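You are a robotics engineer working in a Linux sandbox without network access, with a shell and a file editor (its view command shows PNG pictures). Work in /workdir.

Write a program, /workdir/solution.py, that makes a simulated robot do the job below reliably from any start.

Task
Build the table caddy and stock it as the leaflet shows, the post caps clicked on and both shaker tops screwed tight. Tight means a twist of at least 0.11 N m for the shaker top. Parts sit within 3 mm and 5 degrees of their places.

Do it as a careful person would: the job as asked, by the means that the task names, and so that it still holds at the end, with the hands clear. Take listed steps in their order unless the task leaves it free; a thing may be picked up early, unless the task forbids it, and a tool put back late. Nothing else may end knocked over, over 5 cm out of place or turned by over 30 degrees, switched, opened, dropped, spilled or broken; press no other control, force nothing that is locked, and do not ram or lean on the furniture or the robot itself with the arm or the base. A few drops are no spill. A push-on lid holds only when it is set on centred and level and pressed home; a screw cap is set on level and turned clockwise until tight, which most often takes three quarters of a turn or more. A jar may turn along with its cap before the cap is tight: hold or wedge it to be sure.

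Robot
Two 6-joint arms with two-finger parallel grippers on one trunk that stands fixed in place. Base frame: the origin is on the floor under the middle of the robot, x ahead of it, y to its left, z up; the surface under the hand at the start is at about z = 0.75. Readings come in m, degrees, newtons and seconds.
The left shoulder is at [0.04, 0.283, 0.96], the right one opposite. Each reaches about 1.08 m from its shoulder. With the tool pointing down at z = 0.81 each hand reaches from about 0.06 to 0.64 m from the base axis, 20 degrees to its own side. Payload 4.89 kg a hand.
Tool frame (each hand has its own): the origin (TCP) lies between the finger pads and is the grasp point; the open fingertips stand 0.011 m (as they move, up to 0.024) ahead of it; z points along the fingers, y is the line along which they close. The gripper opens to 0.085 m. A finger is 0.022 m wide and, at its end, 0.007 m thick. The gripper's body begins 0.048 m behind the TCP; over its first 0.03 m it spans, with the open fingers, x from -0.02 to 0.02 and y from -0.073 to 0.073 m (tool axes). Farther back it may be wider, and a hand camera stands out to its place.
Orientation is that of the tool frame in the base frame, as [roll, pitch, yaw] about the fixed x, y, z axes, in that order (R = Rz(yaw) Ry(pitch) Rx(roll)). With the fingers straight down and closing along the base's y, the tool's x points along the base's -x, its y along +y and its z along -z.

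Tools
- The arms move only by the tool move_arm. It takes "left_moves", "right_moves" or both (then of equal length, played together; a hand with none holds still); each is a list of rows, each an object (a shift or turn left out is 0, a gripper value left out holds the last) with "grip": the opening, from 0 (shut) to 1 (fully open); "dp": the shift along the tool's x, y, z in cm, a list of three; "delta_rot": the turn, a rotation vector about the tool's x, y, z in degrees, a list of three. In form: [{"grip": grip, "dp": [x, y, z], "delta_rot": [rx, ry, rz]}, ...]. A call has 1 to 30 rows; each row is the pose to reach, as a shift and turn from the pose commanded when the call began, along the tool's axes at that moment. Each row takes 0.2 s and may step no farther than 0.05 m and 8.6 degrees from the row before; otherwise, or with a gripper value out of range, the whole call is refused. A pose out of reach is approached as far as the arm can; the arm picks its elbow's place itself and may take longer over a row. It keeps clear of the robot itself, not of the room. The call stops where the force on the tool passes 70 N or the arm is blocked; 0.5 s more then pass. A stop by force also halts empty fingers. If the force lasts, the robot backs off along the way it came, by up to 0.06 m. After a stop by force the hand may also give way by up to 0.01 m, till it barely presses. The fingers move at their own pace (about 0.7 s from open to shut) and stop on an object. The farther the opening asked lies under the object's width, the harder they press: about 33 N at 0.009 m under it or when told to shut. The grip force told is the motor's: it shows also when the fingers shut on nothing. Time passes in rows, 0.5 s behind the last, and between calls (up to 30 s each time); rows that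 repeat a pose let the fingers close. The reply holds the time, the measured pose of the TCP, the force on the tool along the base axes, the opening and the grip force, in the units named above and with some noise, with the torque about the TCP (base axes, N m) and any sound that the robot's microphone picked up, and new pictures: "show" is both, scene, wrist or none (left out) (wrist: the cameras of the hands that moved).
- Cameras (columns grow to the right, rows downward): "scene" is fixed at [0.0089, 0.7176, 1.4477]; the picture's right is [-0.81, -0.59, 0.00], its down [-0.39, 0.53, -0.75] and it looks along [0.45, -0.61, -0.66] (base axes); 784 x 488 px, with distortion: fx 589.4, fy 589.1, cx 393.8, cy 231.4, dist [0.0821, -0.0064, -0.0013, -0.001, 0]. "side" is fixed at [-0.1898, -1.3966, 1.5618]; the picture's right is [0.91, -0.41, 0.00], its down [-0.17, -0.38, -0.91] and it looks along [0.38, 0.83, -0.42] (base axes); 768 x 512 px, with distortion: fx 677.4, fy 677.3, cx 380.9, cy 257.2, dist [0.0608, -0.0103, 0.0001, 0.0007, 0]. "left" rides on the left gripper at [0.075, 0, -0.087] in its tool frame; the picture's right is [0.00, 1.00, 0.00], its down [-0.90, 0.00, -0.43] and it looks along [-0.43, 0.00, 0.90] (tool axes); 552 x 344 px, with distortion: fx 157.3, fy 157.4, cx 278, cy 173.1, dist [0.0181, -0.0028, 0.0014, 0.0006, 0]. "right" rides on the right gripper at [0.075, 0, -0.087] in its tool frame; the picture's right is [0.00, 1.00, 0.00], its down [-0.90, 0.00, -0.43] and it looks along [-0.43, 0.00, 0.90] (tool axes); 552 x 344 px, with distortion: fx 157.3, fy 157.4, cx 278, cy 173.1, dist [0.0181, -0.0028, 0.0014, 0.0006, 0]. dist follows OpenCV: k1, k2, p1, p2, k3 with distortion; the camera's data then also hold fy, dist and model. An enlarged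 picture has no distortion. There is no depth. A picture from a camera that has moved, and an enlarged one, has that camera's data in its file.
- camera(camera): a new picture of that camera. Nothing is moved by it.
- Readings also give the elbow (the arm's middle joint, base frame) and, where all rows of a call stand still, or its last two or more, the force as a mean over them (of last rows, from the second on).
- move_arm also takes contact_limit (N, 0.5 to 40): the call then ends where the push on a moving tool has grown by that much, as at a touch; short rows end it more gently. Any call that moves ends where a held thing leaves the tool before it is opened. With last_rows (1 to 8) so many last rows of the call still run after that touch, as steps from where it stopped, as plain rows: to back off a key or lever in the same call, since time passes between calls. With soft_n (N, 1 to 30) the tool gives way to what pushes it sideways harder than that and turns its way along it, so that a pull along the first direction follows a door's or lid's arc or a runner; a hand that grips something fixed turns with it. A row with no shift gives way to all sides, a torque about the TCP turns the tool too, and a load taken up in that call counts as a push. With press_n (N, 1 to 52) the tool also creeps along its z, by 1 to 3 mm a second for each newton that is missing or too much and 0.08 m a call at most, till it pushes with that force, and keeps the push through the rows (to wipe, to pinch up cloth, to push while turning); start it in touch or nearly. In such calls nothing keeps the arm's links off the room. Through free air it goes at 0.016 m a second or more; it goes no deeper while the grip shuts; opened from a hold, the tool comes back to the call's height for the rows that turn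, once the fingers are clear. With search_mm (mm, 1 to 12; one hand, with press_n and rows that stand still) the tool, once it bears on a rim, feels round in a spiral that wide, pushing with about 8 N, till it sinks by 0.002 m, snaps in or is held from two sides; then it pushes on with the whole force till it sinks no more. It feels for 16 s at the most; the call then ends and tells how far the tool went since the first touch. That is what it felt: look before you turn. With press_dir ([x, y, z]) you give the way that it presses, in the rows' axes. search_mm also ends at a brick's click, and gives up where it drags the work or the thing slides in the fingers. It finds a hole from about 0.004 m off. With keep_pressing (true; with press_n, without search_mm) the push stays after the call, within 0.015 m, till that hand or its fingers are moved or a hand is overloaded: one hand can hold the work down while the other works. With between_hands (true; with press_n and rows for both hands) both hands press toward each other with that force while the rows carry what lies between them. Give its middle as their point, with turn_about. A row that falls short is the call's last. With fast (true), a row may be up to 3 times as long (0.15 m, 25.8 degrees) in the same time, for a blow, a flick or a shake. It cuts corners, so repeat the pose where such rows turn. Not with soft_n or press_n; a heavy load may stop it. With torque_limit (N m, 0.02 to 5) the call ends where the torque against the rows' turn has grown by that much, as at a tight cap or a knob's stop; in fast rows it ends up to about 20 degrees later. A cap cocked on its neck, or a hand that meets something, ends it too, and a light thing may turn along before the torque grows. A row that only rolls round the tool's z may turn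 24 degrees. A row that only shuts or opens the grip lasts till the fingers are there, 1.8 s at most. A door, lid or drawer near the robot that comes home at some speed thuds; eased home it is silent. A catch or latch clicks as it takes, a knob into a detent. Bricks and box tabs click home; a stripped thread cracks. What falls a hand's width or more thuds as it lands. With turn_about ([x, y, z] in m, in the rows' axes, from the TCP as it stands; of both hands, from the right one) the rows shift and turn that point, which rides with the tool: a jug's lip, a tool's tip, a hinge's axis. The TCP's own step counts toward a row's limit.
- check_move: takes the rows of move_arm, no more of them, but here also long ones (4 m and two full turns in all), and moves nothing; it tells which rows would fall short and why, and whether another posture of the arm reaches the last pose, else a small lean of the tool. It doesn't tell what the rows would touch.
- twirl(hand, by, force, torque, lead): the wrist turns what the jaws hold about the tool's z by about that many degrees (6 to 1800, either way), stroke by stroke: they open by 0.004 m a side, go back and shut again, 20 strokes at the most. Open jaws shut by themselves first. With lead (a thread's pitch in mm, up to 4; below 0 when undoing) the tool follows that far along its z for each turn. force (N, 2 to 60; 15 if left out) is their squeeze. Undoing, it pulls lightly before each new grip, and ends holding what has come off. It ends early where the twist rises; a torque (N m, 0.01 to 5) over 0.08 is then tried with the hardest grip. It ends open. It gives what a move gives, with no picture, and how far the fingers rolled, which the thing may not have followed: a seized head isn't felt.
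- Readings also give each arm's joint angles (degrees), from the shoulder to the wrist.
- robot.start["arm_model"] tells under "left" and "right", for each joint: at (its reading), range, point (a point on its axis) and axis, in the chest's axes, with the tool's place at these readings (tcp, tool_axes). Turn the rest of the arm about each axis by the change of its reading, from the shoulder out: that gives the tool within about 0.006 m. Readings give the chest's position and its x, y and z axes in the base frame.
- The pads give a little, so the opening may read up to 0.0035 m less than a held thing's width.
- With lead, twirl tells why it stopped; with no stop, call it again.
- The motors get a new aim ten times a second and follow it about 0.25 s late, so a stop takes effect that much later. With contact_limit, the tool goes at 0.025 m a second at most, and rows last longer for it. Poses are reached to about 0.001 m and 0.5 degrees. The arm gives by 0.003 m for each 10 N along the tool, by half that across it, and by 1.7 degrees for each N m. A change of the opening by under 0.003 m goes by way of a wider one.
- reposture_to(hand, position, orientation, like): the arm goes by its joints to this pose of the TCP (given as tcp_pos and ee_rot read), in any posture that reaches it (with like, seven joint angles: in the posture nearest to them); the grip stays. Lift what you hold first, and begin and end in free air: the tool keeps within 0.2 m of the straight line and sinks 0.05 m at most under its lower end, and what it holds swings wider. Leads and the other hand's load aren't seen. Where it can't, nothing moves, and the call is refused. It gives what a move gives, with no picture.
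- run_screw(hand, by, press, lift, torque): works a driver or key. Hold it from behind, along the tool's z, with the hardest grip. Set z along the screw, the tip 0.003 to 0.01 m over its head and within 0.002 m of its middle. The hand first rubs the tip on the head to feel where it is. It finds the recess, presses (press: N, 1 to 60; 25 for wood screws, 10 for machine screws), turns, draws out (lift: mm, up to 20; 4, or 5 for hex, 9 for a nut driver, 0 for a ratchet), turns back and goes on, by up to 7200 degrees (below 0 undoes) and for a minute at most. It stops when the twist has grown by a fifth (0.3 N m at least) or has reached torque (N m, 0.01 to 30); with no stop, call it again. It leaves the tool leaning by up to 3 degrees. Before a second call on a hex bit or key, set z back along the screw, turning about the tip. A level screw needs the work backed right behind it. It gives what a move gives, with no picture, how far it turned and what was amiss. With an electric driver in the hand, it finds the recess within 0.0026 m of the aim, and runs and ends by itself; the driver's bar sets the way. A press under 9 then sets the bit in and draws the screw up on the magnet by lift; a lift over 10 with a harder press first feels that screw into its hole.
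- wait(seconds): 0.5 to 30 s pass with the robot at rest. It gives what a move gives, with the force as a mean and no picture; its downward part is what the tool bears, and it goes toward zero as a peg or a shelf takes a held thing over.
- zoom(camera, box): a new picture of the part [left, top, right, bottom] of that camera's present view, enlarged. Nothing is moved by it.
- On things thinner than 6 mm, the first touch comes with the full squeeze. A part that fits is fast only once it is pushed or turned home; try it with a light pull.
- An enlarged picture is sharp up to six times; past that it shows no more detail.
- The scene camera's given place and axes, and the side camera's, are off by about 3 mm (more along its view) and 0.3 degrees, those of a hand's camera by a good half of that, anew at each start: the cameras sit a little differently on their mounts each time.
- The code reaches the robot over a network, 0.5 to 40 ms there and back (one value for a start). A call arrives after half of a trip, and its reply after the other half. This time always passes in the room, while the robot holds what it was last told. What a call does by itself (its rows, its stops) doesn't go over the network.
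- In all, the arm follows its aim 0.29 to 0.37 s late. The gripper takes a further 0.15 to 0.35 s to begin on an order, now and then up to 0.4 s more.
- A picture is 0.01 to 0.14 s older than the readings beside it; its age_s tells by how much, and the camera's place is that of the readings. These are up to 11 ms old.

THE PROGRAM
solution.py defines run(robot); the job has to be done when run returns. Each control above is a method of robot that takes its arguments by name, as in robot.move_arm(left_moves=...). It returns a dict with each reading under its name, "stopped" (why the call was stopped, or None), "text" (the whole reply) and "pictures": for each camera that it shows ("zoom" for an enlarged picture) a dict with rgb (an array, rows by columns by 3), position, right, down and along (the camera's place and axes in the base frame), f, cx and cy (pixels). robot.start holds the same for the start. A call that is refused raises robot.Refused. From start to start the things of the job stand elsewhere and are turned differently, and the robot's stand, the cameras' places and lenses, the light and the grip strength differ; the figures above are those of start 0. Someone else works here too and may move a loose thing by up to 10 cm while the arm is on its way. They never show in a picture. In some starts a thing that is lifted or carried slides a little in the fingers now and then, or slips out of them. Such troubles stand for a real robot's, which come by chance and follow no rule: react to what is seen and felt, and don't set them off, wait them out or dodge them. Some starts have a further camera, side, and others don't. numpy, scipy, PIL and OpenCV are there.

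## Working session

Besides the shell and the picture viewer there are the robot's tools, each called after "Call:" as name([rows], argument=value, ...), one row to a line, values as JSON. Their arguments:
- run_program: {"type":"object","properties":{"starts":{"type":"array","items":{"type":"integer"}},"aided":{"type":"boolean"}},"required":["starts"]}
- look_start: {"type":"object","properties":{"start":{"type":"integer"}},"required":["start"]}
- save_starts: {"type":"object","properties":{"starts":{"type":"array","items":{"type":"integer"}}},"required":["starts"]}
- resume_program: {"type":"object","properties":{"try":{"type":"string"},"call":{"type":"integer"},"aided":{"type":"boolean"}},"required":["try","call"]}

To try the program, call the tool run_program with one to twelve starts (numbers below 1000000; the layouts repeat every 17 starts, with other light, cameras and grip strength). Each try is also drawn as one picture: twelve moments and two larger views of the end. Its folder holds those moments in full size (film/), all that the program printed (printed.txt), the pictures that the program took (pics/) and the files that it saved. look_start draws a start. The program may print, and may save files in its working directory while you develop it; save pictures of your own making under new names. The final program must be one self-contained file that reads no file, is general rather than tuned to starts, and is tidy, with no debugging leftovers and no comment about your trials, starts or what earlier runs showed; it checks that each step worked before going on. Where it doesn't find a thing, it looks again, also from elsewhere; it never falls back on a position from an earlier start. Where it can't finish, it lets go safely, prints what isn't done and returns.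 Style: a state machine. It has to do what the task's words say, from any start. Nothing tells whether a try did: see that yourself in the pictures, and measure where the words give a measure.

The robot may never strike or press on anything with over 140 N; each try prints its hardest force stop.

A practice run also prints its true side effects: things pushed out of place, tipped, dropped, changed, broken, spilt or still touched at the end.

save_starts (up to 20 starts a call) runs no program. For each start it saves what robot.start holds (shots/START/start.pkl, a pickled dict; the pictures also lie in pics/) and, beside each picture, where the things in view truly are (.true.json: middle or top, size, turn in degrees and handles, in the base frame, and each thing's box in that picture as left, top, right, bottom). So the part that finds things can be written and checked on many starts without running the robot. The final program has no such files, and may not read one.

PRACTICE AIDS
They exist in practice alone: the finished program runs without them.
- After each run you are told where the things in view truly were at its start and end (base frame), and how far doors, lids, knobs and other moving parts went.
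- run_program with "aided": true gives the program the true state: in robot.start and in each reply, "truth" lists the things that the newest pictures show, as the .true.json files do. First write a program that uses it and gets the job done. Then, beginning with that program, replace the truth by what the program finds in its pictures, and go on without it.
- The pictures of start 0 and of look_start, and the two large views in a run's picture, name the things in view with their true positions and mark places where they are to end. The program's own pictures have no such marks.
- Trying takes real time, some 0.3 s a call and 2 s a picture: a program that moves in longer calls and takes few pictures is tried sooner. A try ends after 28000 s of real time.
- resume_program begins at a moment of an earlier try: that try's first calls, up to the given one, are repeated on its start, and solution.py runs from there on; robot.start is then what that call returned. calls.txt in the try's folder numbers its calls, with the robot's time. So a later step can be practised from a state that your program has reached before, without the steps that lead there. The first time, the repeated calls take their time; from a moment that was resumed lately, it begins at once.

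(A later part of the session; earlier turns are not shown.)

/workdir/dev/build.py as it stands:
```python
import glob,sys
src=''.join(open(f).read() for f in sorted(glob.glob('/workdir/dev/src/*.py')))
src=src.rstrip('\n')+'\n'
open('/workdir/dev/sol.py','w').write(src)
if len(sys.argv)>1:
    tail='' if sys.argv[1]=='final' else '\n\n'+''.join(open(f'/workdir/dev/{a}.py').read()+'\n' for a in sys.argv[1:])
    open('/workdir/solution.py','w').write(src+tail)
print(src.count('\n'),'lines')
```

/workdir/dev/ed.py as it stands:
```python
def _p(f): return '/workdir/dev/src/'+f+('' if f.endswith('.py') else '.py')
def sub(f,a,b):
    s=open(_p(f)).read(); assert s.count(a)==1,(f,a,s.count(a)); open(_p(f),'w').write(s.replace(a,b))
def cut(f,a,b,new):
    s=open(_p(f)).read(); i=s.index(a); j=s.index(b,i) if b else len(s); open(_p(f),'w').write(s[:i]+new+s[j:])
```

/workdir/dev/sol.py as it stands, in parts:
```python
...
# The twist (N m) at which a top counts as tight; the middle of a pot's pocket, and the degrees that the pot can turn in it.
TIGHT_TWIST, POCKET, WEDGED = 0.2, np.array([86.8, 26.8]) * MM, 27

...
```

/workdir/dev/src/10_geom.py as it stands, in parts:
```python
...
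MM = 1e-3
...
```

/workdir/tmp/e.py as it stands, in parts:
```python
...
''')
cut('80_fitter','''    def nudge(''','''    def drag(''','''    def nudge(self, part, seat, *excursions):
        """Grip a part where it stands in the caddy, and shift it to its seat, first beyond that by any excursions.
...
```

```bash
cd /workdir && python3 - <<'E'
import sys; sys.path.insert(0,'dev')
from ed import *
sub('80_fitter','np.array([86.8, 26.8]) * MM, 27','np.array([86.8, 26.8]) * MM, 30')
E
cat dev/src/10_geom.py dev/src/50_arm.py dev/src/65_moves.py
```

```text
"""Build the table caddy and stock it as its leaflet shows.

The program is a state machine (class Job).  It finds every part by fitting a
model of it to pictures from the hand cameras, plans grasps and paths against a
model of the table, and checks each step by sight and touch before it goes on.
Lengths are in metres, except in the drawings of the shapes, which are in mm.
"""
import collections
import functools
import itertools
import math

import cv2
import numpy as np
from scipy import ndimage
from scipy.spatial import ConvexHull
from scipy.spatial.transform import Rotation

MM = 1e-3
X, Y, Z = np.eye(3)
TABLE = 0.75


class Trouble(Exception):
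    """A step did not go as planned; the state machine decides what follows."""


# ------------------------------------------------------------------ geometry

def unit(v):
    v = np.asarray(v, float)
    return v / (np.linalg.norm(v, axis=-1, keepdims=True) + 1e-12)


def norm(v):
    return np.linalg.norm(v, axis=-1)


def pose(R=np.eye(3), p=(0, 0, 0)):
    """The 4 x 4 pose (or stack of poses) with axes R and origin p."""
    R, p = np.asarray(R, float), np.asarray(p, float)
    T = np.zeros(np.broadcast_shapes(R.shape[:-2], p.shape[:-1]) + (4, 4))
    T[..., :3, :3], T[..., :3, 3], T[..., 3, 3] = R, p, 1
    return T


def shift(x=0.0, y=0.0, z=0.0):
    return pose(p=(x, y, z))


def rotation(rotvec):
    return Rotation.from_rotvec(rotvec).as_matrix()


def spin(axis, degrees):
    """A turn (or stack of turns) about an axis through the origin."""
    return pose(rotation(np.radians(degrees)[..., None] * np.asarray(axis, float)))


def inv(T):
    R = np.swapaxes(T[..., :3, :3], -1, -2)
    return pose(R, -(R @ T[..., :3, 3:])[..., 0])


def apply(T, points):
    """Points (N x 3) carried by a pose, or by each of a stack of poses."""
    return np.asarray(points) @ np.swapaxes(T[..., :3, :3], -1, -2) + T[..., None, :3, 3]


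def at(T, point):
    return T[..., :3, :3] @ np.asarray(point, float) + T[..., :3, 3]


def moved(T, by):
    """The pose shifted along the axes that it is given in."""
    return pose(T[..., :3, :3], T[..., :3, 3] + by)


def turned(T, rotvec, about):
    """The pose turned (radians) about a point."""
    R = rotation(rotvec)
    return pose(R @ T[..., :3, :3], (R @ (T[..., :3, 3] - about)[..., None])[..., 0] + about)


def trued(T):
    """The pose without the rounding errors that its axes have gathered."""
    return frame(T[:3, 1], T[:3, 2], T[:3, 3])


def turn_between(A, B):
    """The rotation vector (radians) that takes the axes of A to those of B."""
    return Rotation.from_matrix(B[..., :3, :3] @ np.swapaxes(A[..., :3, :3], -1, -2)).as_rotvec()


def angle_between(A, B):
    return np.degrees(norm(turn_between(A, B)))


def blend(A, B, share):
    share = np.asarray(share, float)[..., None]
    return pose(rotation(share * turn_between(A, B)) @ A[:3, :3], A[:3, 3] + share * (B[:3, 3] - A[:3, 3]))


def swing(a, b):
    """The shortest rotation vector that takes direction a to direction b."""
    axis = np.cross(a, b)
    return unit(axis) * np.arctan2(norm(axis), np.sum(a * b, -1))[..., None]


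def tilt(T):
    return np.degrees(np.arccos(np.clip(T[..., 2, 2], -1, 1)))


def heading(T):
    return math.degrees(math.atan2(T[1, 0], T[0, 0]))


def frame(y, z, origin):
    x, z = unit(np.cross(y, z)), unit(z)
    return pose(np.stack([x, np.cross(z, x), z], -1), origin)


DOWN = pose(np.diag([-1.0, 1.0, -1.0]))


# ---------------------------------------------------------------------- arms

OPEN = 0.085
LIMB = 0.065


def fingertip(width):
    """How far the fingertips stand ahead of the TCP at this opening."""
    return np.sqrt(0.0575 ** 2 - (0.037 - (0.0854 - width) / 2) ** 2) - 0.033


@functools.cache
def finger_shape(opening):
    """The two fingers at an opening in whole millimetres."""
    shape, inner, tip = Shape(), opening / 2, fingertip(opening * MM) / MM
    for side in (-1, 1):
        for half, thick, near, far in [(11, 7.5, 0, 5), (11, 10.5, 5, 7.5), (11, 13.5, 7.5, 37), (14, 18, 37, 40.5), (15.5, 34, 40.5, 58)]:
            shape.block((-half, side * inner, tip - near), (half, side * (inner + thick), tip - far))
        shape.block((-19.5, side * (inner - 3), tip - 44), (19.5, side * (inner + 14), -50))
        shape.block((-11.5, side * inner, tip - 58), (11.5, side * min(inner + 44, 73), -55))
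    return shape.finish()


def palm_shape():
    """The gripper's body, with the camera and its bracket."""
    shape = Shape(8)
    for low, high in [((-20, -50, -48), (20, 50, -100)), ((-11.5, -73, -55), (11.5, 73, -95)), ((-57, -17, -85), (-31, 17, -125)),
                      ((62, -15, -85), (98, 15, -118)), ((30, -10, -100), (80, 10, -150))]:
        shape.block(low, high)
    shape.cylinder(39, -230, -88)
    return shape.finish()


PALM = palm_shape()


def hand(width):
    """The hand at an opening, as (shape, pose in the tool frame) pairs."""
    return [(finger_shape(int(round(width / MM))), np.eye(4)), (PALM, np.eye(4))]


class Arm:
    """One arm: its kinematics, and moves along paths given in the base frame."""

    LIMITS = np.array([(-120, 120), (-38, 100), (18, 156), (-50, 255), (28, 152), (-170, 170)])
    SCATTER = np.diag([1.0 * MM] * 3 + [0.0026] * 3) ** 2

    def __init__(self, link, name):
        self.link, self.name, self.side = link, name, 1 if name == "left" else -1
        model = link.readings["arm_model"][name]
        points, axis = np.array(model["point"]) + link.readings["chest position"], np.array(model["axis"][1])
        self.shoulder = points[0]
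        self.upper, self.fore = (norm(np.cross(points[b] - points[a], axis)) for a, b in ((1, 3), (3, 4)))
        self.offset = (points[5] - points[0]) @ axis
        self.knuckle = norm((points[6] - points[5])[:2])
        self.tool = points[5, 2] - link.readings[name + "_tcp_pos"][2]
        self.aim, self.doubt = self.tcp, 0.1 * self.SCATTER
        self.rest = moved(DOWN, (0.42, 0.3 * self.side, 1.1))
        self.parking = moved(DOWN, (0.38, 0.55 * self.side, 1.1))
        self.camera = Camera()
        self.load = None

    def reading(self, what):
        return np.array(self.link.readings[f"{self.name}_{what}"], float)

    @property
    def tcp(self):
        return pose(Rotation.from_euler("xyz", self.reading("ee_rot"), degrees=True).as_matrix(), self.reading("tcp_pos"))

    @property
    def width(self):
        return float(self.reading("gripper_width"))

    @property
    def force(self):
        return self.reading("contact_force")

    @property
    def moment(self):
        return self.reading("moment")

    @property
    def parked(self):
        return norm((self.aim - self.parking)[:3, 3]) < 0.02

    def posture(self, T):
        """Joint angles (degrees) for tool poses, and the bends of the arm from shoulder to wrist."""
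        z = T[..., :3, 2]
        wrist = T[..., :3, 3] - self.tool * z
        out = wrist - self.shoulder
        swivel = np.arctan2(out[..., 1], out[..., 0]) - np.arcsin(np.clip(self.offset / norm(out[..., :2]), -1, 1))
        ahead = np.stack([np.cos(swivel), np.sin(swivel), 0 * swivel], -1)
        across = np.cross(Z, ahead)
        link = unit(np.cross(z, across))
        r, h = np.sum((out - self.knuckle * link) * ahead, -1), (out - self.knuckle * link)[..., 2]
        bend = np.arccos(np.clip((r * r + h * h - self.upper ** 2 - self.fore ** 2) / (2 * self.upper * self.fore), -1, 1))
        lean = np.arctan2(r, h) - np.arctan2(self.fore * np.sin(bend), self.upper + self.fore * np.cos(bend))
        pitch = lean + bend + np.arctan2(link[..., 2], np.sum(link * ahead, -1))
        splay = math.pi / 2 + self.side * np.arcsin(np.clip(np.sum(z * across, -1), -1, 1))
        back = -T[..., :3, 0]
        roll = self.side * np.arctan2(-np.sum(np.cross(link, back) * z, -1), np.sum(link * back, -1))
        elbow = self.shoulder + self.upper * (np.sin(lean)[..., None] * ahead + np.cos(lean)[..., None] * Z)
        inner = wrist - self.knuckle * link
        aside = self.offset * across
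        chain = np.stack([self.shoulder + aside, elbow + aside, elbow, inner - aside, inner, wrist], -2)
        return np.degrees(np.stack([-self.side * swivel, lean, bend, pitch, splay, roll], -1)), chain

    def slack(self, T):
        """Degrees to the nearest joint limit; below 0 where a pose is out of reach or near the trunk."""
        joints, chain = self.posture(T)
        slack = np.minimum(joints - self.LIMITS[:, 0], self.LIMITS[:, 1] - joints).min(-1)
        wrist = chain[..., 4:, :]
        return np.where(np.all(wrist[..., 0] > np.where(wrist[..., 2] < 1.1, 0.165, 0.11), -1), slack, -1)

    def limbs(self, T):
        """The centres of spheres of radius LIMB that cover the arm from shoulder to wrist."""
        chain, marks = self.posture(T)[1], np.r_[np.linspace(0, 1, 7), 1.5, np.linspace(2, 3, 7), 3.5, 4, 4.5, 5]
        first = np.minimum(marks.astype(int), 4)
        return chain[..., first, :] + (marks - first)[:, None] * (chain[..., first + 1, :] - chain[..., first, :])

    def body(self, width=None):
        """The hand and what it holds, as (shape, pose in the tool frame) pairs."""
        return hand(self.width if width is None else width) + ([(self.load.kind.shape, self.load.held)] if self.load else [])

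    def arc(self, A, B):
        """Poses along the straight line from A to B, turning the way that the wrist allows."""
        ends = self.posture(np.stack([A, B]))[0][:, 5]
        tip = swing(A[:3, 2], B[:3, 2])
        count = 1 + int(max(norm(B[:3, 3] - A[:3, 3]) / 0.015, abs(ends[1] - ends[0]) / 4, norm(tip) / 0.05))
        share = np.arange(1, count + 1)[:, None] / count
        path = pose(rotation(share * tip) @ A[:3, :3], A[:3, 3] + share * (B[:3, 3] - A[:3, 3]))
        roll = ends[0] + share[:, 0] * (ends[1] - ends[0])
        return path @ spin(Z, self.side * (self.posture(path)[0][:, 5] - roll))

    def _rows(self, path, step):
        """The poses of a path, respaced to rows of at most step metres and 8 degrees."""
        path = np.concatenate([[self.aim], path])
        cost = np.maximum(norm(np.diff(path[:, :3, 3], axis=0)) / step, angle_between(path[:-1], path[1:]) / 8)
        marks = np.concatenate([[0], np.cumsum(cost + 1e-9)])
        places = np.interp(np.linspace(0, marks[-1], 1 + math.ceil(marks[-1]))[1:], marks, np.arange(len(path)))
        starts = np.minimum(places.astype(int), len(path) - 2)
        return [blend(path[k], path[k + 1], place - k) for k, place in zip(starts, places)]

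    def row(self, T):
        local = inv(self.aim) @ T
        return {"dp": list(local[:3, 3] * 100), "delta_rot": list(np.degrees(turn_between(np.eye(4), local)))}

    def play(self, poses, width=None, **options):
        """One row for each pose.  Tells whether the move ran to its end."""
        while poses:
            count = max(1, np.argmax(np.append(angle_between(self.aim, np.array(poses[:30])) > 170, True)))
            part, poses, before = poses[:count], poses[count:], self.aim
            rows = [self.row(T) for T in part]
            if width is not None:
                rows[0]["grip"] = float(np.clip(width / OPEN, 0, 1))
            reply = self.link.call("move_arm", **{self.name + "_moves": rows}, **options)
            self.aim = trued(part[-1])
            pressing = "press_n" in options
            short = not pressing and (norm((self.tcp - self.aim)[:3, 3]) > 0.012 or angle_between(self.tcp, self.aim) > 4)
            if reply["stopped"] or pressing or short:
                self.aim, self.doubt = self.tcp, self.SCATTER
            elif norm((self.aim - before)[:3, 3]) > 0.015 and norm(self.force) < 4:
                self._track((self.aim - before)[:3, 3])
            if self.load:
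                self.load.pose = self.tcp @ self.load.held
                if self.width < self.load.grasp.width - 4 * MM:
                    raise Trouble(f"the {self.drop().kind.name} slipped out of the fingers")
            if reply["stopped"] or short:
                return False
        return True

    def _track(self, way):
        """Rows count from the commanded pose, which no reading gives: a Kalman filter follows it by where the tool arrives."""
        carry = np.eye(6)
        carry[:3, 3:] = np.cross(way, np.eye(3))
        doubt = carry @ self.doubt @ carry.T + 0.01 * self.SCATTER
        gain = doubt @ np.linalg.inv(doubt + self.SCATTER)
        error = gain @ np.r_[(self.tcp - self.aim)[:3, 3], turn_between(self.aim, self.tcp)]
        self.aim, self.doubt = moved(turned(self.aim, error[3:], self.aim[:3, 3]), error[:3]), doubt - gain @ doubt

    def follow(self, *legs, width=None, step=0.045, rest=1, **options):
        """Move along the legs (poses, or stacks of poses), with a short pause between them."""
        poses, start = [], self.aim
        for leg in legs:
            poses += poses[-1:] + self._rows(np.reshape(leg, (-1, 4, 4)), step)
            self.aim = poses[-1]
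        self.aim = start
        return self.play(poses + poses[-1:] * rest, width, **options)

    def ease(self, goal, limit, step=0.004):
        """Move straight to a pose, stopping at a touch.  Gives the distance by which that fell short."""
        return 0.0 if self.follow(goal, step=step, rest=0, contact_limit=limit) else norm((self.tcp - goal)[:3, 3])

    def inch(self, T, rows=3):
        """A small step, with a steady reading at its end.  The joints stick, so the next step makes up for part of the miss."""
        self.play([T] * rows)
        self.aim, self.doubt = blend(self.aim, self.tcp, 0.45), self.SCATTER

    def settle(self, T):
        """Make up for what the last move missed a pose by."""
        for _ in range(4):
            if norm((self.tcp - T)[:3, 3]) > 1.1 * MM:
                self.inch(T, 1)

    def sink_to(self, goal):
        """Come down to a pose slowly and exactly.  Tells whether the way was free."""
        if self.ease(moved(goal, 3.3 * MM * Z), 4):
            return False
        for above, rows in ((2.2, 1), (1.1, 1), (0, 3)):
            self.inch(moved(goal, above * MM * Z), rows)
        return True

    def grip(self, width):
        self.play([self.aim], width)
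        return self.width

    def drop(self):
        """Note that the hand no longer holds its load."""
        part, self.load = self.load, None
        part.sure = False
        return part


class Link:
    """The calls to the robot, with the newest readings and what was heard."""

    def __init__(self, robot):
        self.robot, self.readings, self.heard = robot, dict(robot.start), []

    def call(self, name, **arguments):
        reply = getattr(self.robot, name)(**arguments)
        self.readings.update(reply)
        self.heard += [line for line in reply["text"].splitlines() if line.startswith("heard")]
        return reply



# ------------------------------------------------------------ moving and looking

def bearings(elevations, every=30):
    """Unit vectors all round, at the given elevations (degrees)."""
    return np.array([at(spin(Z, azimuth) @ spin(Y, -elevation), X) for elevation in elevations for azimuth in range(0, 360, every)])


OVERHEAD, ASLANT = bearings((78, 64)), bearings((55, 42), 15)


class Body:
    """The robot's two arms and cameras, moved with regard to the model of the table."""

    def __init__(self, robot):
        self.link = Link(robot)
        self.arms = self.left, self.right = Arm(self.link, "left"), Arm(self.link, "right")
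        self.world = World(self.arms)

    def handiest(self, point):
        """The two arms, first the one on the side of the point."""
        return self.arms if point[1] > 0.03 else self.arms[::-1]

    def travel(self, arm, goal, width=None, rest=1):
        """Take the arm to a pose through free air; the other arm makes way if it is free and would be too near."""
        if width and self.world.gap(hand(arm.width), goal[None])[0] < 0.012:
            arm.grip(width)
        legs, other = self.world.route(arm, goal, width), self.world.other(arm)
        if not other.load and (legs is None or self.world.elbow_room(arm, arm.body(), goal[None])[0] < 0.03):
            self.park(other)
            legs = self.world.route(arm, goal, width)
        if legs is None:
            raise Trouble(f"the {arm.name} arm found no way")
        if not arm.follow(*legs, width=width, rest=rest):
            raise Trouble(f"the {arm.name} arm was stopped on its way")

    def park(self, arm):
        """Take the arm out of the way; if the other one bars that, it draws back first."""
        if arm.parked:
            return
        legs, other = self.world.route(arm, arm.parking), self.world.other(arm)
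        if legs is None and (back := self.world.route(other, other.rest, squeeze=True)):
            other.follow(*back, rest=0)
        legs = legs or self.world.route(arm, arm.parking, squeeze=True)
        if legs is None or not arm.follow(*legs, rest=0):
            raise Trouble(f"the {arm.name} arm cannot get out of the way")

    def zoom(self, arm, box):
        picture = self.link.call("zoom", camera=arm.name, box=[float(edge) for edge in box])["pictures"]["zoom"]
        other = self.world.other(arm)
        screens = [(hand(arm.width)[0][0], arm.tcp), *((shape, other.tcp @ T) for shape, T in hand(other.width))]
        return View(picture, arm.camera, arm.tcp, screens)

    def peek(self, arm, point, radius):
        """An enlarged picture of a ball about a point, from where the hand is."""
        local = at(inv(arm.tcp @ CAMERA), point)
        ray = local[:2] / local[2]
        half = FRAME / 2 / np.clip(FRAME[1] / 2 * local[2] / (FOCAL * radius * math.hypot(1, ray[1])), 1, 6)
        centre = np.clip(FOCAL * ray * (1 + 0.018 * ray @ ray) + FRAME / 2 + (2, 1), half, FRAME - half)
        return self.zoom(arm, [*(centre - half), *(centre + half)])

    def stations(self, arm, point, radius, directions, distances, leans=(0, 25)):
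        """Reachable tool poses from which the camera has the ball about a point in the free part of its picture."""
        directions, distances = np.asarray(directions), np.asarray(distances, float)
        eyes = (point + distances[:, None, None] * directions).reshape(-1, 1, 1, 3)
        tips = unit(np.cross(-Z, point - eyes)) * np.radians(leans)[:, None, None]
        R = rotation(tips.reshape(-1, 3)).reshape(len(eyes), -1, 1, 3, 3) @ (spin(Z, np.arange(0, 360, 15)) @ DOWN)[:, :3, :3]
        sight = ((point - eyes)[..., None, :] @ R)[..., 0, :]
        ahead, aside = (np.degrees(np.arctan2(sight[..., k], sight[..., 2])) for k in (0, 1))
        spread = np.degrees(np.arctan(radius / sight[..., 2]))
        poses = pose(R, eyes - R @ CAMERA[:3, 3])[(np.abs(ahead + 3) < np.maximum(24 - spread, 6)) & (np.abs(aside) < 60 - spread)]
        return poses[arm.slack(poses) > 4]

    def effort(self, arm, poses):
        """About how many rows it takes to get to each pose."""
        roll = np.abs(arm.posture(poses)[0][..., 5] - arm.posture(arm.aim)[0][5])
        lean = np.degrees(norm(swing(arm.aim[:3, 2], poses[..., :3, 2])))
        return np.maximum(norm(poses[..., :3, 3] - arm.aim[:3, 3]) / 0.045, (roll + lean) / 8) + 40 / np.clip(arm.slack(poses), 2, 20)

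    def has_room(self, arm, T, margin=0.029):
        """Whether the arm can stand at a pose.  The other arm makes way if it is free, and needs room to go down if not."""
        other, body = self.world.other(arm), arm.body()
        theirs = [other.aim, moved(other.aim, -0.1 * Z)] if other.load else [other.parking]
        return (self.world.gap(body, T[None], [a.load for a in self.arms])[0] > margin
                and all(self.world.elbow_room(arm, body, T[None], there)[0] > margin for there in theirs))

    def in_sight(self, eye, points, ignore=()):
        """The share of the points that nothing hides from the eye."""
        rays = points[:, None] + np.linspace(0.12, 1, 25)[:, None] * (eye - points)[:, None]
        hidden = self.world.room_at(rays).min(1) < 0
        for shape, T in self.world.shapes(*ignore):
            if norm(at(T, shape.middle) - rays).min() < shape.reach + 0.01:
                hidden |= shape.hides(at(inv(T), eye), apply(inv(T), points))
        for arm in self.arms:
            if norm(at(arm.aim, CAMERA[:3, 3]) - eye) > 0.01 and arm.load:
                for shape, T in hand(arm.width):
                    hidden |= shape.hides(at(inv(arm.aim @ T), eye), apply(inv(arm.aim @ T), points))
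        return 1 - hidden.mean()

    def go_to_see(self, points, radius, directions, distances, ignore=()):
        """Bring a free hand's camera to the handiest place from which the points are in plain sight.  Gives its arm, if any."""
        middle, found = (points.min(0) + points.max(0)) / 2, []
        for arm in self.handiest(middle):
            if arm.load or max((entry[0] for entry in found), default=0) > 0.7:
                continue
            poses, tried = self.stations(arm, middle, radius, directions, distances), []
            for T in poses[np.argsort(self.effort(arm, poses) + 0.1 * (180 - tilt(poses)))][:400]:
                eye = at(T, CAMERA[:3, 3])
                if all(norm(eye - other) > MM for other in tried) and self.has_room(arm, T):
                    tried.append(eye)
                    found.append((self.in_sight(eye, points, ignore), arm, T))
                    if found[-1][0] > 0.9 or len(tried) > 20:
                        break
        for _, arm, T in sorted(found, key=lambda entry: -entry[0])[:4]:
            try:
                self.travel(arm, T, rest=2)
                return arm
            except Trouble:
                pass
        return None

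    def posts(self, arm, base):
        """Close pictures of those posts of the base that the camera has in its field."""
        points = apply(base.pose, np.array([(a * POST[0], b * POST[1], 60) for a, b in CORNERS]) * MM)
        local = apply(inv(arm.tcp @ CAMERA), points)
        inside = np.all(np.abs(local[:, :2]) * FOCAL < local[:, 2:] * (FRAME / 2 - 10), 1)
        return [self.peek(arm, point, 0.03) for point in points[inside]]

    def calibrate(self, base):
        """Find how both cameras sit on their mounts, and the base's exact place, from widely differing views of its posts."""
        views = []
        for arm in self.arms[::-1]:
            poses = self.stations(arm, at(base.pose, 0.07 * Z), 0.03, bearings((60,)), (0.23, 0.27, 0.45), (0, 30))
            poses = poses[arm.slack(poses) > 8]
            looks = np.hstack([5 * at(poses, CAMERA[:3, 3]), poses[:, :3, 0], poses[:, :3, 2]])
            novelty, taken = 9 - 0.01 * self.effort(arm, poses), 0
            while taken < 5 and novelty.max() > 0:
                k = novelty.argmax()
                novelty[k] = 0
                if self.has_room(arm, poses[k]):
                    self.travel(arm, poses[k], rest=2)
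                    views += self.posts(arm, base)
                    novelty, taken = np.minimum(novelty, norm(looks - looks[k])), taken + 1
        return fit(BASE.shape, base.pose, views, freedom((3, 3, 0.3), (0.01, 0.01, 2)), self.world.shapes(base),
                   (20, 14, 10, 6, 4, 3, 3), [arm.camera for arm in self.arms])
```

```bash
cd /workdir && cat dev/src/70_grasp.py dev/src/75_hands.py
```

```text
# --------------------------------------------------------------------- grasps

Grasp = collections.namedtuple("Grasp", "tool width poise")
Plan = collections.namedtuple("Plan", "cost arm grasp tool opening")


def pinch(point, width, bite, lean=0, poise=np.eye(4)):
    """A grasp from above that closes along a part's y, its fingertips reaching past a point by bite (all in mm).

    The hand leans towards the part's x by so many degrees.  Poise is the part's pose, relative to
    its seat, at which it is let go."""
    tool = shift(*np.array(point) * MM) @ spin(Y, lean) @ DOWN @ shift(z=bite * MM - fingertip(width * MM))
    return Grasp(tool, width * MM, poise)


def both_ways(grasps):
    return [grasp._replace(tool=grasp.tool @ spin(Z, turn)) for grasp in grasps for turn in (0, 180)]


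def corner_pinch(kind, tip, rise, depth, lean=13):
    """The handle leaves the fingers only an upper corner of a pack, which is tipped outwards to offer more of it."""
    length, width, height = (kind.shape.high - kind.shape.low) / MM
    poise = shift(x=0.5 * MM, z=rise * MM) @ turned(np.eye(4), np.radians(tip) * Y, length / 2 * MM * X)
    grasp = pinch((49.3, 0, height + rise - depth), width, 0, lean)
    return Grasp(inv(poise) @ grasp.tool @ shift(x=-0.011), grasp.width, poise)


POT_PINCHES = both_ways([pinch((x, 0, SHOULDER), 40.8, 7.3, lean) for x, lean in ((0, 0), (3, 0), (4, 10))])
SETTING_GRASPS = {
    LONG: both_ways([pinch((x, 0, 55), 5, 24) for x in (0, 74, 84)]),
    END: both_ways([pinch((x, 0, 55), 5, 24) for x in (0, 25)]),
    HANDLE: [pinch((0, 0, 150), 5, 44)],
    DIVIDER: both_ways([pinch((x, 0, 55), 5, bite, lean) for x, bite, lean in ((25, 22, 20), (28, 13, 0))]),
    CAP: [pinch((x, 0, 14.5), 24, bite, lean) for x, bite, lean in ((0, 11, 0), (0, 8, 0), (3.5, 9, 20), (-3.5, 9, -20))],
    TOP: [pinch((0, 0, 16.3), 35, 10)],
    WAD: both_ways([corner_pinch(WAD, 2.5, 1.5, 20), corner_pinch(WAD, 2.8, 6, 20)]),
    CARTON: both_ways([corner_pinch(CARTON, 4.2, 13.5, 10), corner_pinch(CARTON, 4.5, 17, 11)]),
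    **dict.fromkeys(POTS, POT_PINCHES),
    SHAKER: [grasp._replace(tool=spin(Z, turn) @ grasp.tool) for grasp in [pinch((0, 0, TIGHT + 16.3), 35, 10)] for turn in range(0, 90, 15)]}


def turns(kind):
    """The turns about its upright axis that leave a part as it was."""
    return spin(Z, np.arange(0, 360, 15 if kind in LIDS else 90 if kind in POTS else 180))


@functools.cache
def any_grasps(kind):
    """Grasps from all sides, across each extent of a part that the fingers can span."""
    centre, half, _ = kind.shape.solids[0]
    grasps = []
    for closing, first in [(Y, -Z)] + [(Z, Y)] * (kind in (*BOARDS, CARTON)):
        width, shifts = 2 * half @ closing, [0] if half[0] < 0.04 else [0, 0.028 - half[0], half[0] - 0.028]
        for way, x in itertools.product(at(spin(closing, np.arange(0, 360, 22.5)), first), shifts):
            point = centre + x * X
            depth = np.min((half + np.sign(way) * (point - centre)) / np.maximum(np.abs(way), 1e-6))
            for bite in depth + np.array([1.3 - 2.5 * max(way[2], 0), 4]) * MM if kind in LIDS or depth < 0.008 else (0.011, 0.024):
                grasps.append(Grasp(frame(closing, way, point + way * (bite - depth - fingertip(width))), width, np.eye(4)))
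    return both_ways(grasps)


# ------------------------------------------------------------ taking and setting

MEETINGS = pose(Rotation.random(4000, 0).as_matrix(), RANDOM.uniform((0.36, -0.15, 1.02), (0.52, 0.15, 1.14), (4000, 3)))


def hands_gap(poses, giving, taking):
    """For each pose of a taking hand in the frame of a giving one, their least gap as one comes and the other goes."""
    gaps = np.full(len(poses), 0.006)
    for back in np.arange(0, 0.07, 0.015):
        for mine, theirs, between in [(giving, taking + 0.014 * (back > 0), poses @ shift(z=-back)), (giving + 0.01, taking, shift(z=back) @ poses)]:
            for (first, _), (second, _) in itertools.product(hand(mine), hand(theirs)):
                gaps = np.minimum(gaps, first.gap(second, between, 0.006))
    return gaps


class Hands(Finder):
    """Taking hold of parts and setting them down."""

    def sweep_gap(self, body, tools, way, lengths, ignore=()):
        """For each tool pose, the least gap on a straight way that starts there."""
        poses = np.stack([moved(tools, way * length) for length in lengths], 1)
        return self.world.gap(body, poses.reshape(-1, 4, 4), ignore, 0.006).reshape(len(tools), -1).min(1)

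    def stand_off(self, body, T, way, margin, ignore=(), least=0.0):
        """The first pose on a straight way from T where the body has the margin all round."""
        poses = moved(T, way * np.arange(least, 0.24, 0.006)[:, None])
        return poses[np.argmax(np.append(self.world.gap(body, poses[:-1], ignore, margin) >= margin, True))]

    def takings(self, arm, part, grasp):
        """The ways, as plans, in which the arm can take the part with this grasp."""
        tools = part.pose @ turns(part.kind) @ grasp.tool
        for snag in part.snags:
            tools = tools[(norm((tools - snag)[:, :3, 3]) > 0.016) | (np.abs(tools[:, :3, 1] @ snag[:3, 1]) < 0.94)]
        tools = tools[np.min([arm.slack(T) for T in (tools, tools @ shift(z=-0.08), moved(tools, 0.08 * Z))], 0) > 2]
        if len(tools):
            tools = tools[self.sweep_gap(hand(grasp.width), tools, Z, (0, 0.02, 0.045), [part]) > 0.8 * MM]
        if len(tools):
            other = self.world.other(arm).parking
            tools = tools[np.min([self.world.elbow_room(arm, hand(OPEN), T, other) for T in (tools, tools @ shift(z=-0.08))], 0) > 0.02]
        plans = []
        for play in (0.014, 0.007):
            if len(tools) and not plans:
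                gaps = self.sweep_gap(hand(grasp.width + play), tools, -tools[:, :3, 2], np.arange(0, 0.1, 0.012))
                costs = 0.05 * self.effort(arm, tools) + 0.006 / np.maximum(gaps, MM)
                plans = [Plan(cost, arm, grasp, tool, grasp.width + play) for cost, tool, gap in zip(costs, tools, gaps) if gap > 1.5 * MM]
        return plans

    def headroom(self, seat):
        """The rise that takes a part from its seat clear of the caddy."""
        return Z * (max(part.hull[:, 2].max() for part in self.parts if part is self.base or part.seat is not None) + 0.03 - seat[2, 3])

    def settings(self, arm, part, grasp, seat):
        """The tool poses, and their costs, with which the arm can set the part on its seat with this grasp."""
        tools = seat @ turns(part.kind) @ grasp.poise @ grasp.tool
        tools = tools[(np.minimum(arm.slack(tools), arm.slack(moved(tools, self.headroom(seat)))) > 2) & (tilt(tools) > 150 * (part.kind is CAP))]
        if len(tools):
            tools = tools[self.world.elbow_room(arm, hand(OPEN), tools, self.world.other(arm).parking) > 0.02]
        if not len(tools):
            return tools, np.zeros(0)
        gaps = self.sweep_gap(hand(grasp.width + 0.004), tools, Z, np.arange(0, 0.1, 0.016), [part])
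        costs = 0.006 / np.maximum(gaps, MM) + 6 / np.minimum(arm.slack(tools), 20)
        return tools[gaps > 0.6 * MM], costs[gaps > 0.6 * MM]

    def setting(self, arm, seat, inertia=0.1):
        """The tool pose with which the arm sets its load, as it sits in the fingers, on a seat; None if there is none.

        A pose will do that leaves the load a short drop.  With more inertia, one near the present pose is preferred."""
        options = []
        for drop in (0, 2, 4):
            tools, costs = self.settings(arm, arm.load, arm.load.grasp, moved(seat, drop * MM * Z))
            if len(tools):
                options += zip(costs + 4 * drop + inertia * self.effort(arm, tools), moved(tools, -drop * MM * Z))
        return min(options, key=lambda option: option[0], default=(None, None))[1]

    def plan(self, part, seat):
        """The best way to take a part so that it can be set on its seat; None if there is none."""
        plans = []
        for (rank, grasp), (order, arm) in itertools.product(enumerate(SETTING_GRASPS[part.kind]), enumerate(self.handiest(part.middle))):
            handicap = 1.5 * (rank // 2) + 2 * order
            if not plans or handicap + 2.3 < min(plan.cost for plan in plans):
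                costs = self.settings(arm, part, grasp, seat)[1]
                plans += [plan._replace(cost=plan.cost + costs.min() + handicap) for plan in self.takings(arm, part, grasp)] if len(costs) else []
        return min(plans, key=lambda plan: plan.cost, default=None)

    def detour(self, part, seat=None):
        """A way to take a part so as to set it down more upright, to hand it over, or at least to lay it where there is more room."""
        plans = [plan for grasp in any_grasps(part.kind) if (part.pose @ turns(part.kind) @ grasp.tool)[:, 2, 2].min() < -0.6
                 for arm in self.arms for plan in self.takings(arm, part, grasp) if tilt(plan.tool) > 125]
        best = {}
        for plan in sorted(plans, key=lambda plan: plan.cost + 0.05 * (180 - tilt(plan.tool)) + 100 * norm(plan.tool[:3, 3] - part.middle)):
            best.setdefault((plan.arm, id(plan.grasp)), plan)
        for way in self.ways_on(part, seat):
            for plan in best.values():
                if way(plan.arm, plan.grasp) is not None:
                    return plan
        return None

    def ways_on(self, part, seat):
        """What may be done, best first, with a part that cannot go straight to its seat: each a function of the arm and its grasp."""
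        lying = level(part.kind.shape, part.pose)
        yield self.resting(part, np.eye(4), seat)
        if tilt(lying) > 135:
            yield self.resting(part, spin(X, 90), seat)
            yield self.resting(part, spin(X, 90))
        if seat is not None and part.kind not in LIDS:
            yield lambda arm, grasp: self.meeting(arm, part, grasp, seat)
        if tilt(lying) > 45 and seat is not None:
            yield self.resting(part, lying, seat)
        yield self.resting(part, lying)

    def resting(self, part, attitude, seat=None):
        """A function that gives, for an arm and its grasp, the tool pose that sets the part on a free spot in this attitude, or None.

        With a seat, the spot is one from which the part can be taken on with ease."""
        shape, spots = part.kind.shape, [] if part.kind in BOARDS else self.world.free_spots(part)
        rest = pose(attitude[:3, :3]) @ shift(*-shape.middle)
        rests = spin(Z, np.arange(0, 360, 30)) @ moved(rest, -apply(rest, shape.hull)[:, 2].min() * Z)
        handy = functools.cache(lambda k, j: seat is None or self.could_take(part, moved(rests[j], spots[k]), seat))

        def way(arm, grasp):
            tools = rests @ max(turns(part.kind) @ grasp.tool, key=lambda T: tilt(rest @ T).round())
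            body = hand(grasp.width + 0.008)
            drop = max(2.5 * MM - apply(tools[0], body[0][0].hull)[:, 2].min(), 0)
            for k, spot in enumerate(spots if tilt(tools[0]) > 120 and drop < 8 * MM else []):
                there = moved(tools, spot + drop * Z)
                usable = np.min([arm.slack(T) for T in (there, there @ shift(z=-0.08), moved(there, 0.1 * Z))], 0) > 8
                if usable.any():
                    usable[usable] = ((self.sweep_gap(body, there[usable], Z, (0, 0.03, 0.06), [part]) > 1.5 * MM)
                                      & (self.world.elbow_room(arm, hand(OPEN), there[usable], self.world.other(arm).parking) > 0.02))
                for j in sorted(np.flatnonzero(usable), key=self.effort(arm, there).__getitem__)[:4]:
                    if handy(k, j):
                        return there[j]
            return None

        return way

    def blocker(self, part, seat):
        """The loose part that stands most in the hand's way to this one; None if moving those about would not help."""
        others = [other for other in self.loose(*KIT) if other is not part and other.gap(part, 0.15) < 0.15]
        self.parts[:] = [other for other in self.parts if other not in others]
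        plan = others and self.approach(part, seat)
        self.parts += others
        if not plan:
            return None
        way = plan.tool @ pose(p=np.outer(np.arange(0, -0.1, -0.02), Z))
        points = np.vstack([apply(plan.tool, shape.probes) for shape, _ in hand(plan.opening)])
        self.world.lanes.append(points[points[:, 2] < plan.tool[2, 3] + 0.13])
        return min(others, key=lambda other: min(other.kind.shape.gap(shape, inv(other.pose) @ way, 0.1).min() for shape, _ in hand(plan.opening)))

    def approach(self, part, seat):
        """A way to take a part, straight to its seat if it has one and that can be done; None if there is none.

        A pot that leans steeply has something at its shoulder, and is rather taken by its middle."""
        steep = part.kind in POTS and tilt(part.pose) > 25
        ways = [self.detour] if seat is None else [self.detour, self.plan] if steep else [self.plan, self.detour]
        return next(filter(None, (way(part, seat) for way in ways)), None)

    def could_take(self, part, T, seat):
        """Whether the part, if it were at a pose, could be taken with ease to its seat, or be righted by a quarter turn."""
        actual, part.pose = part.pose, T
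        if tilt(T) > 45:
            grasps = [grasp for grasp in any_grasps(part.kind) if 220 < tilt(grasp.tool) + tilt(T) < 250]
            able = any(self.takings(arm, part, grasp) for grasp in grasps for arm in self.arms)
        else:
            able = (plan := self.plan(part, seat)) is not None and plan.cost < 12
        part.pose = actual
        return able

    def meeting(self, giver, part, grasp, seat):
        """For a handover: the giver's tool pose, and the taker's plan with its tool pose in the part's frame; None if there is none."""
        taker, back, standing = self.world.other(giver), shift(z=-0.08), self.resting(part, np.eye(4))
        poses = MEETINGS @ shift(*-part.kind.shape.middle)
        poses = poses[(tilt(poses) < (30 if part.kind in POTS else 180))
                      & (np.minimum(giver.slack(poses @ grasp.tool), giver.slack(poses @ grasp.tool @ back)) > 10)]
        for onward in SETTING_GRASPS[part.kind]:
            if not len(self.settings(taker, part, onward, seat)[0]) and standing(taker, onward) is None:
                continue
            tools = (part.kind.flips[:, None] @ turns(part.kind) @ onward.tool).reshape(-1, 4, 4)
            gaps = hands_gap(inv(grasp.tool) @ tools, grasp.width, onward.width)
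            for tool in tools[np.argsort(-gaps)][:min(6, np.sum(gaps > 2 * MM))]:
                slack = np.minimum(taker.slack(poses @ tool), taker.slack(poses @ tool @ back))
                usable = poses[slack > 10]
                for T in usable[np.argsort(self.effort(giver, usable @ grasp.tool) + self.effort(taker, usable @ tool))][:12]:
                    if (self.world.gap(hand(OPEN), T @ np.stack([grasp.tool, tool, tool @ back]), [part]).min() > 0.029
                            and self.world.elbow_room(giver, hand(OPEN), (T @ grasp.tool)[None], taker.parking)[0] > 0.029
                            and self.world.elbow_room(taker, hand(onward.width), (T @ tool @ back)[None], T @ grasp.tool)[0] > 0.029):
                        return T @ grasp.tool, Plan(0, taker, onward, tool, onward.width + 0.014)
        return None

    def seize(self, plan, part):
        """Bring the open hand over the part, make sure that it is still there, and close the fingers on it."""
        arm, tool, name = plan.arm, plan.tool, part.kind.name
        self.travel(arm, self.stand_off(hand(plan.opening), tool, -tool[:3, 2], 0.014, least=0.07), plan.opening, rest=2)
        if not self.still_there(arm, part, at(tool, 0.012 * Z)):
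            raise Trouble(f"the {name} is not where it was")
        if arm.ease(tool, 4) > 2.5 * MM:
            part.snags += [tool] * (part.kind in KIT)
            raise Trouble(f"the hand met something on its way to the {name}")
        arm.settle(tool)
        if abs(arm.grip(0) - plan.grasp.width) > 2.5 * MM:
            raise Trouble(f"the fingers did not close on the {name}")
        middle = at(inv(plan.grasp.tool), part.kind.shape.middle)
        offset = (at(inv(arm.tcp) @ tool, middle) - middle) * (1, 0, 1)
        arm.load, part.grasp = part, plan.grasp._replace(tool=plan.grasp.tool @ shift(*-offset))
        part.pose = arm.tcp @ part.held

    def withdraw(self, arm):
        """Draw the hand out till it has room all round: upwards, or back along its fingers if that is freer."""
        body, ways = arm.body(), [Z] if arm.load else [Z, -arm.aim[:3, 2]]
        way = max(ways, key=lambda way: self.sweep_gap(body, arm.aim[None], way, np.arange(0.006, 0.08, 0.012), [arm.load])[0])
        arm.follow(self.stand_off(body, arm.aim, way, 0.015, [arm.load]), step=0.012)

    def lift(self, arm):
        """Raise the load.  Near the table's front edge it is drawn inwards as it rises, as far as there is room."""
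        short = GRID[self.world.table][:, 0].min() + 0.1 - arm.load.middle[0]
        if short > 0:
            path = moved(arm.aim, 0.01 * Z + np.outer(np.arange(0, short, 0.005), X + 0.3 * Z))
            free = (self.world.gap(arm.body(), path, [arm.load]) > 0.006) & (arm.slack(path) > 2)
            if count := np.argmin(np.append(free, False)):
                arm.follow(path[:count], step=0.012, rest=0)
        self.withdraw(arm)

    def hover(self, arm, tool):
        """Bring the load straight above where the tool pose would set it."""
        self.travel(arm, self.stand_off(arm.body(), tool, Z, 0.024, [arm.load]), rest=2)

    def lower(self, arm, tool, limit=3, play=4.5 * MM):
        """Lower the load till it stands, at most some play above the tool pose."""
        if arm.ease(moved(tool, -2.5 * MM * Z), limit) > play + 2.5 * MM:
            raise Trouble(f"the {arm.load.kind.name} does not go down to its place")

    def release(self, arm):
        part, arm.load = arm.load, None
        arm.grip(arm.width + 0.005)
        return part

    def put_down(self, arm, tool):
        self.hover(arm, tool)
        self.lower(arm, tool, play=0.01)
        part = self.release(arm)
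        self.withdraw(arm)
        part.stays.append(part.middle)
        part.sure = False

    def hand_over(self, giver, tool, plan):
        part = giver.load
        self.travel(giver, tool, rest=2)
        labelled = part.pose
        self.refit_load(giver, self.watch(part))
        now = min(part.pose @ part.kind.flips, key=lambda T: angle_between(T, labelled))
        self.seize(plan._replace(tool=now @ plan.tool), part)
        giver.load = None
        giver.grip(giver.width + 0.01)
        giver.follow(giver.aim @ shift(z=-0.08), step=0.012)
        self.park(giver)
```

```bash
cd /workdir && python3 dev/build.py && python3 dev/build.py xd && cat dev/resume.txt; ps aux | grep -c "python3 "
```

```text
2414 lines
2414 lines
049_start115:713:take 049_start118:726:take
1
```

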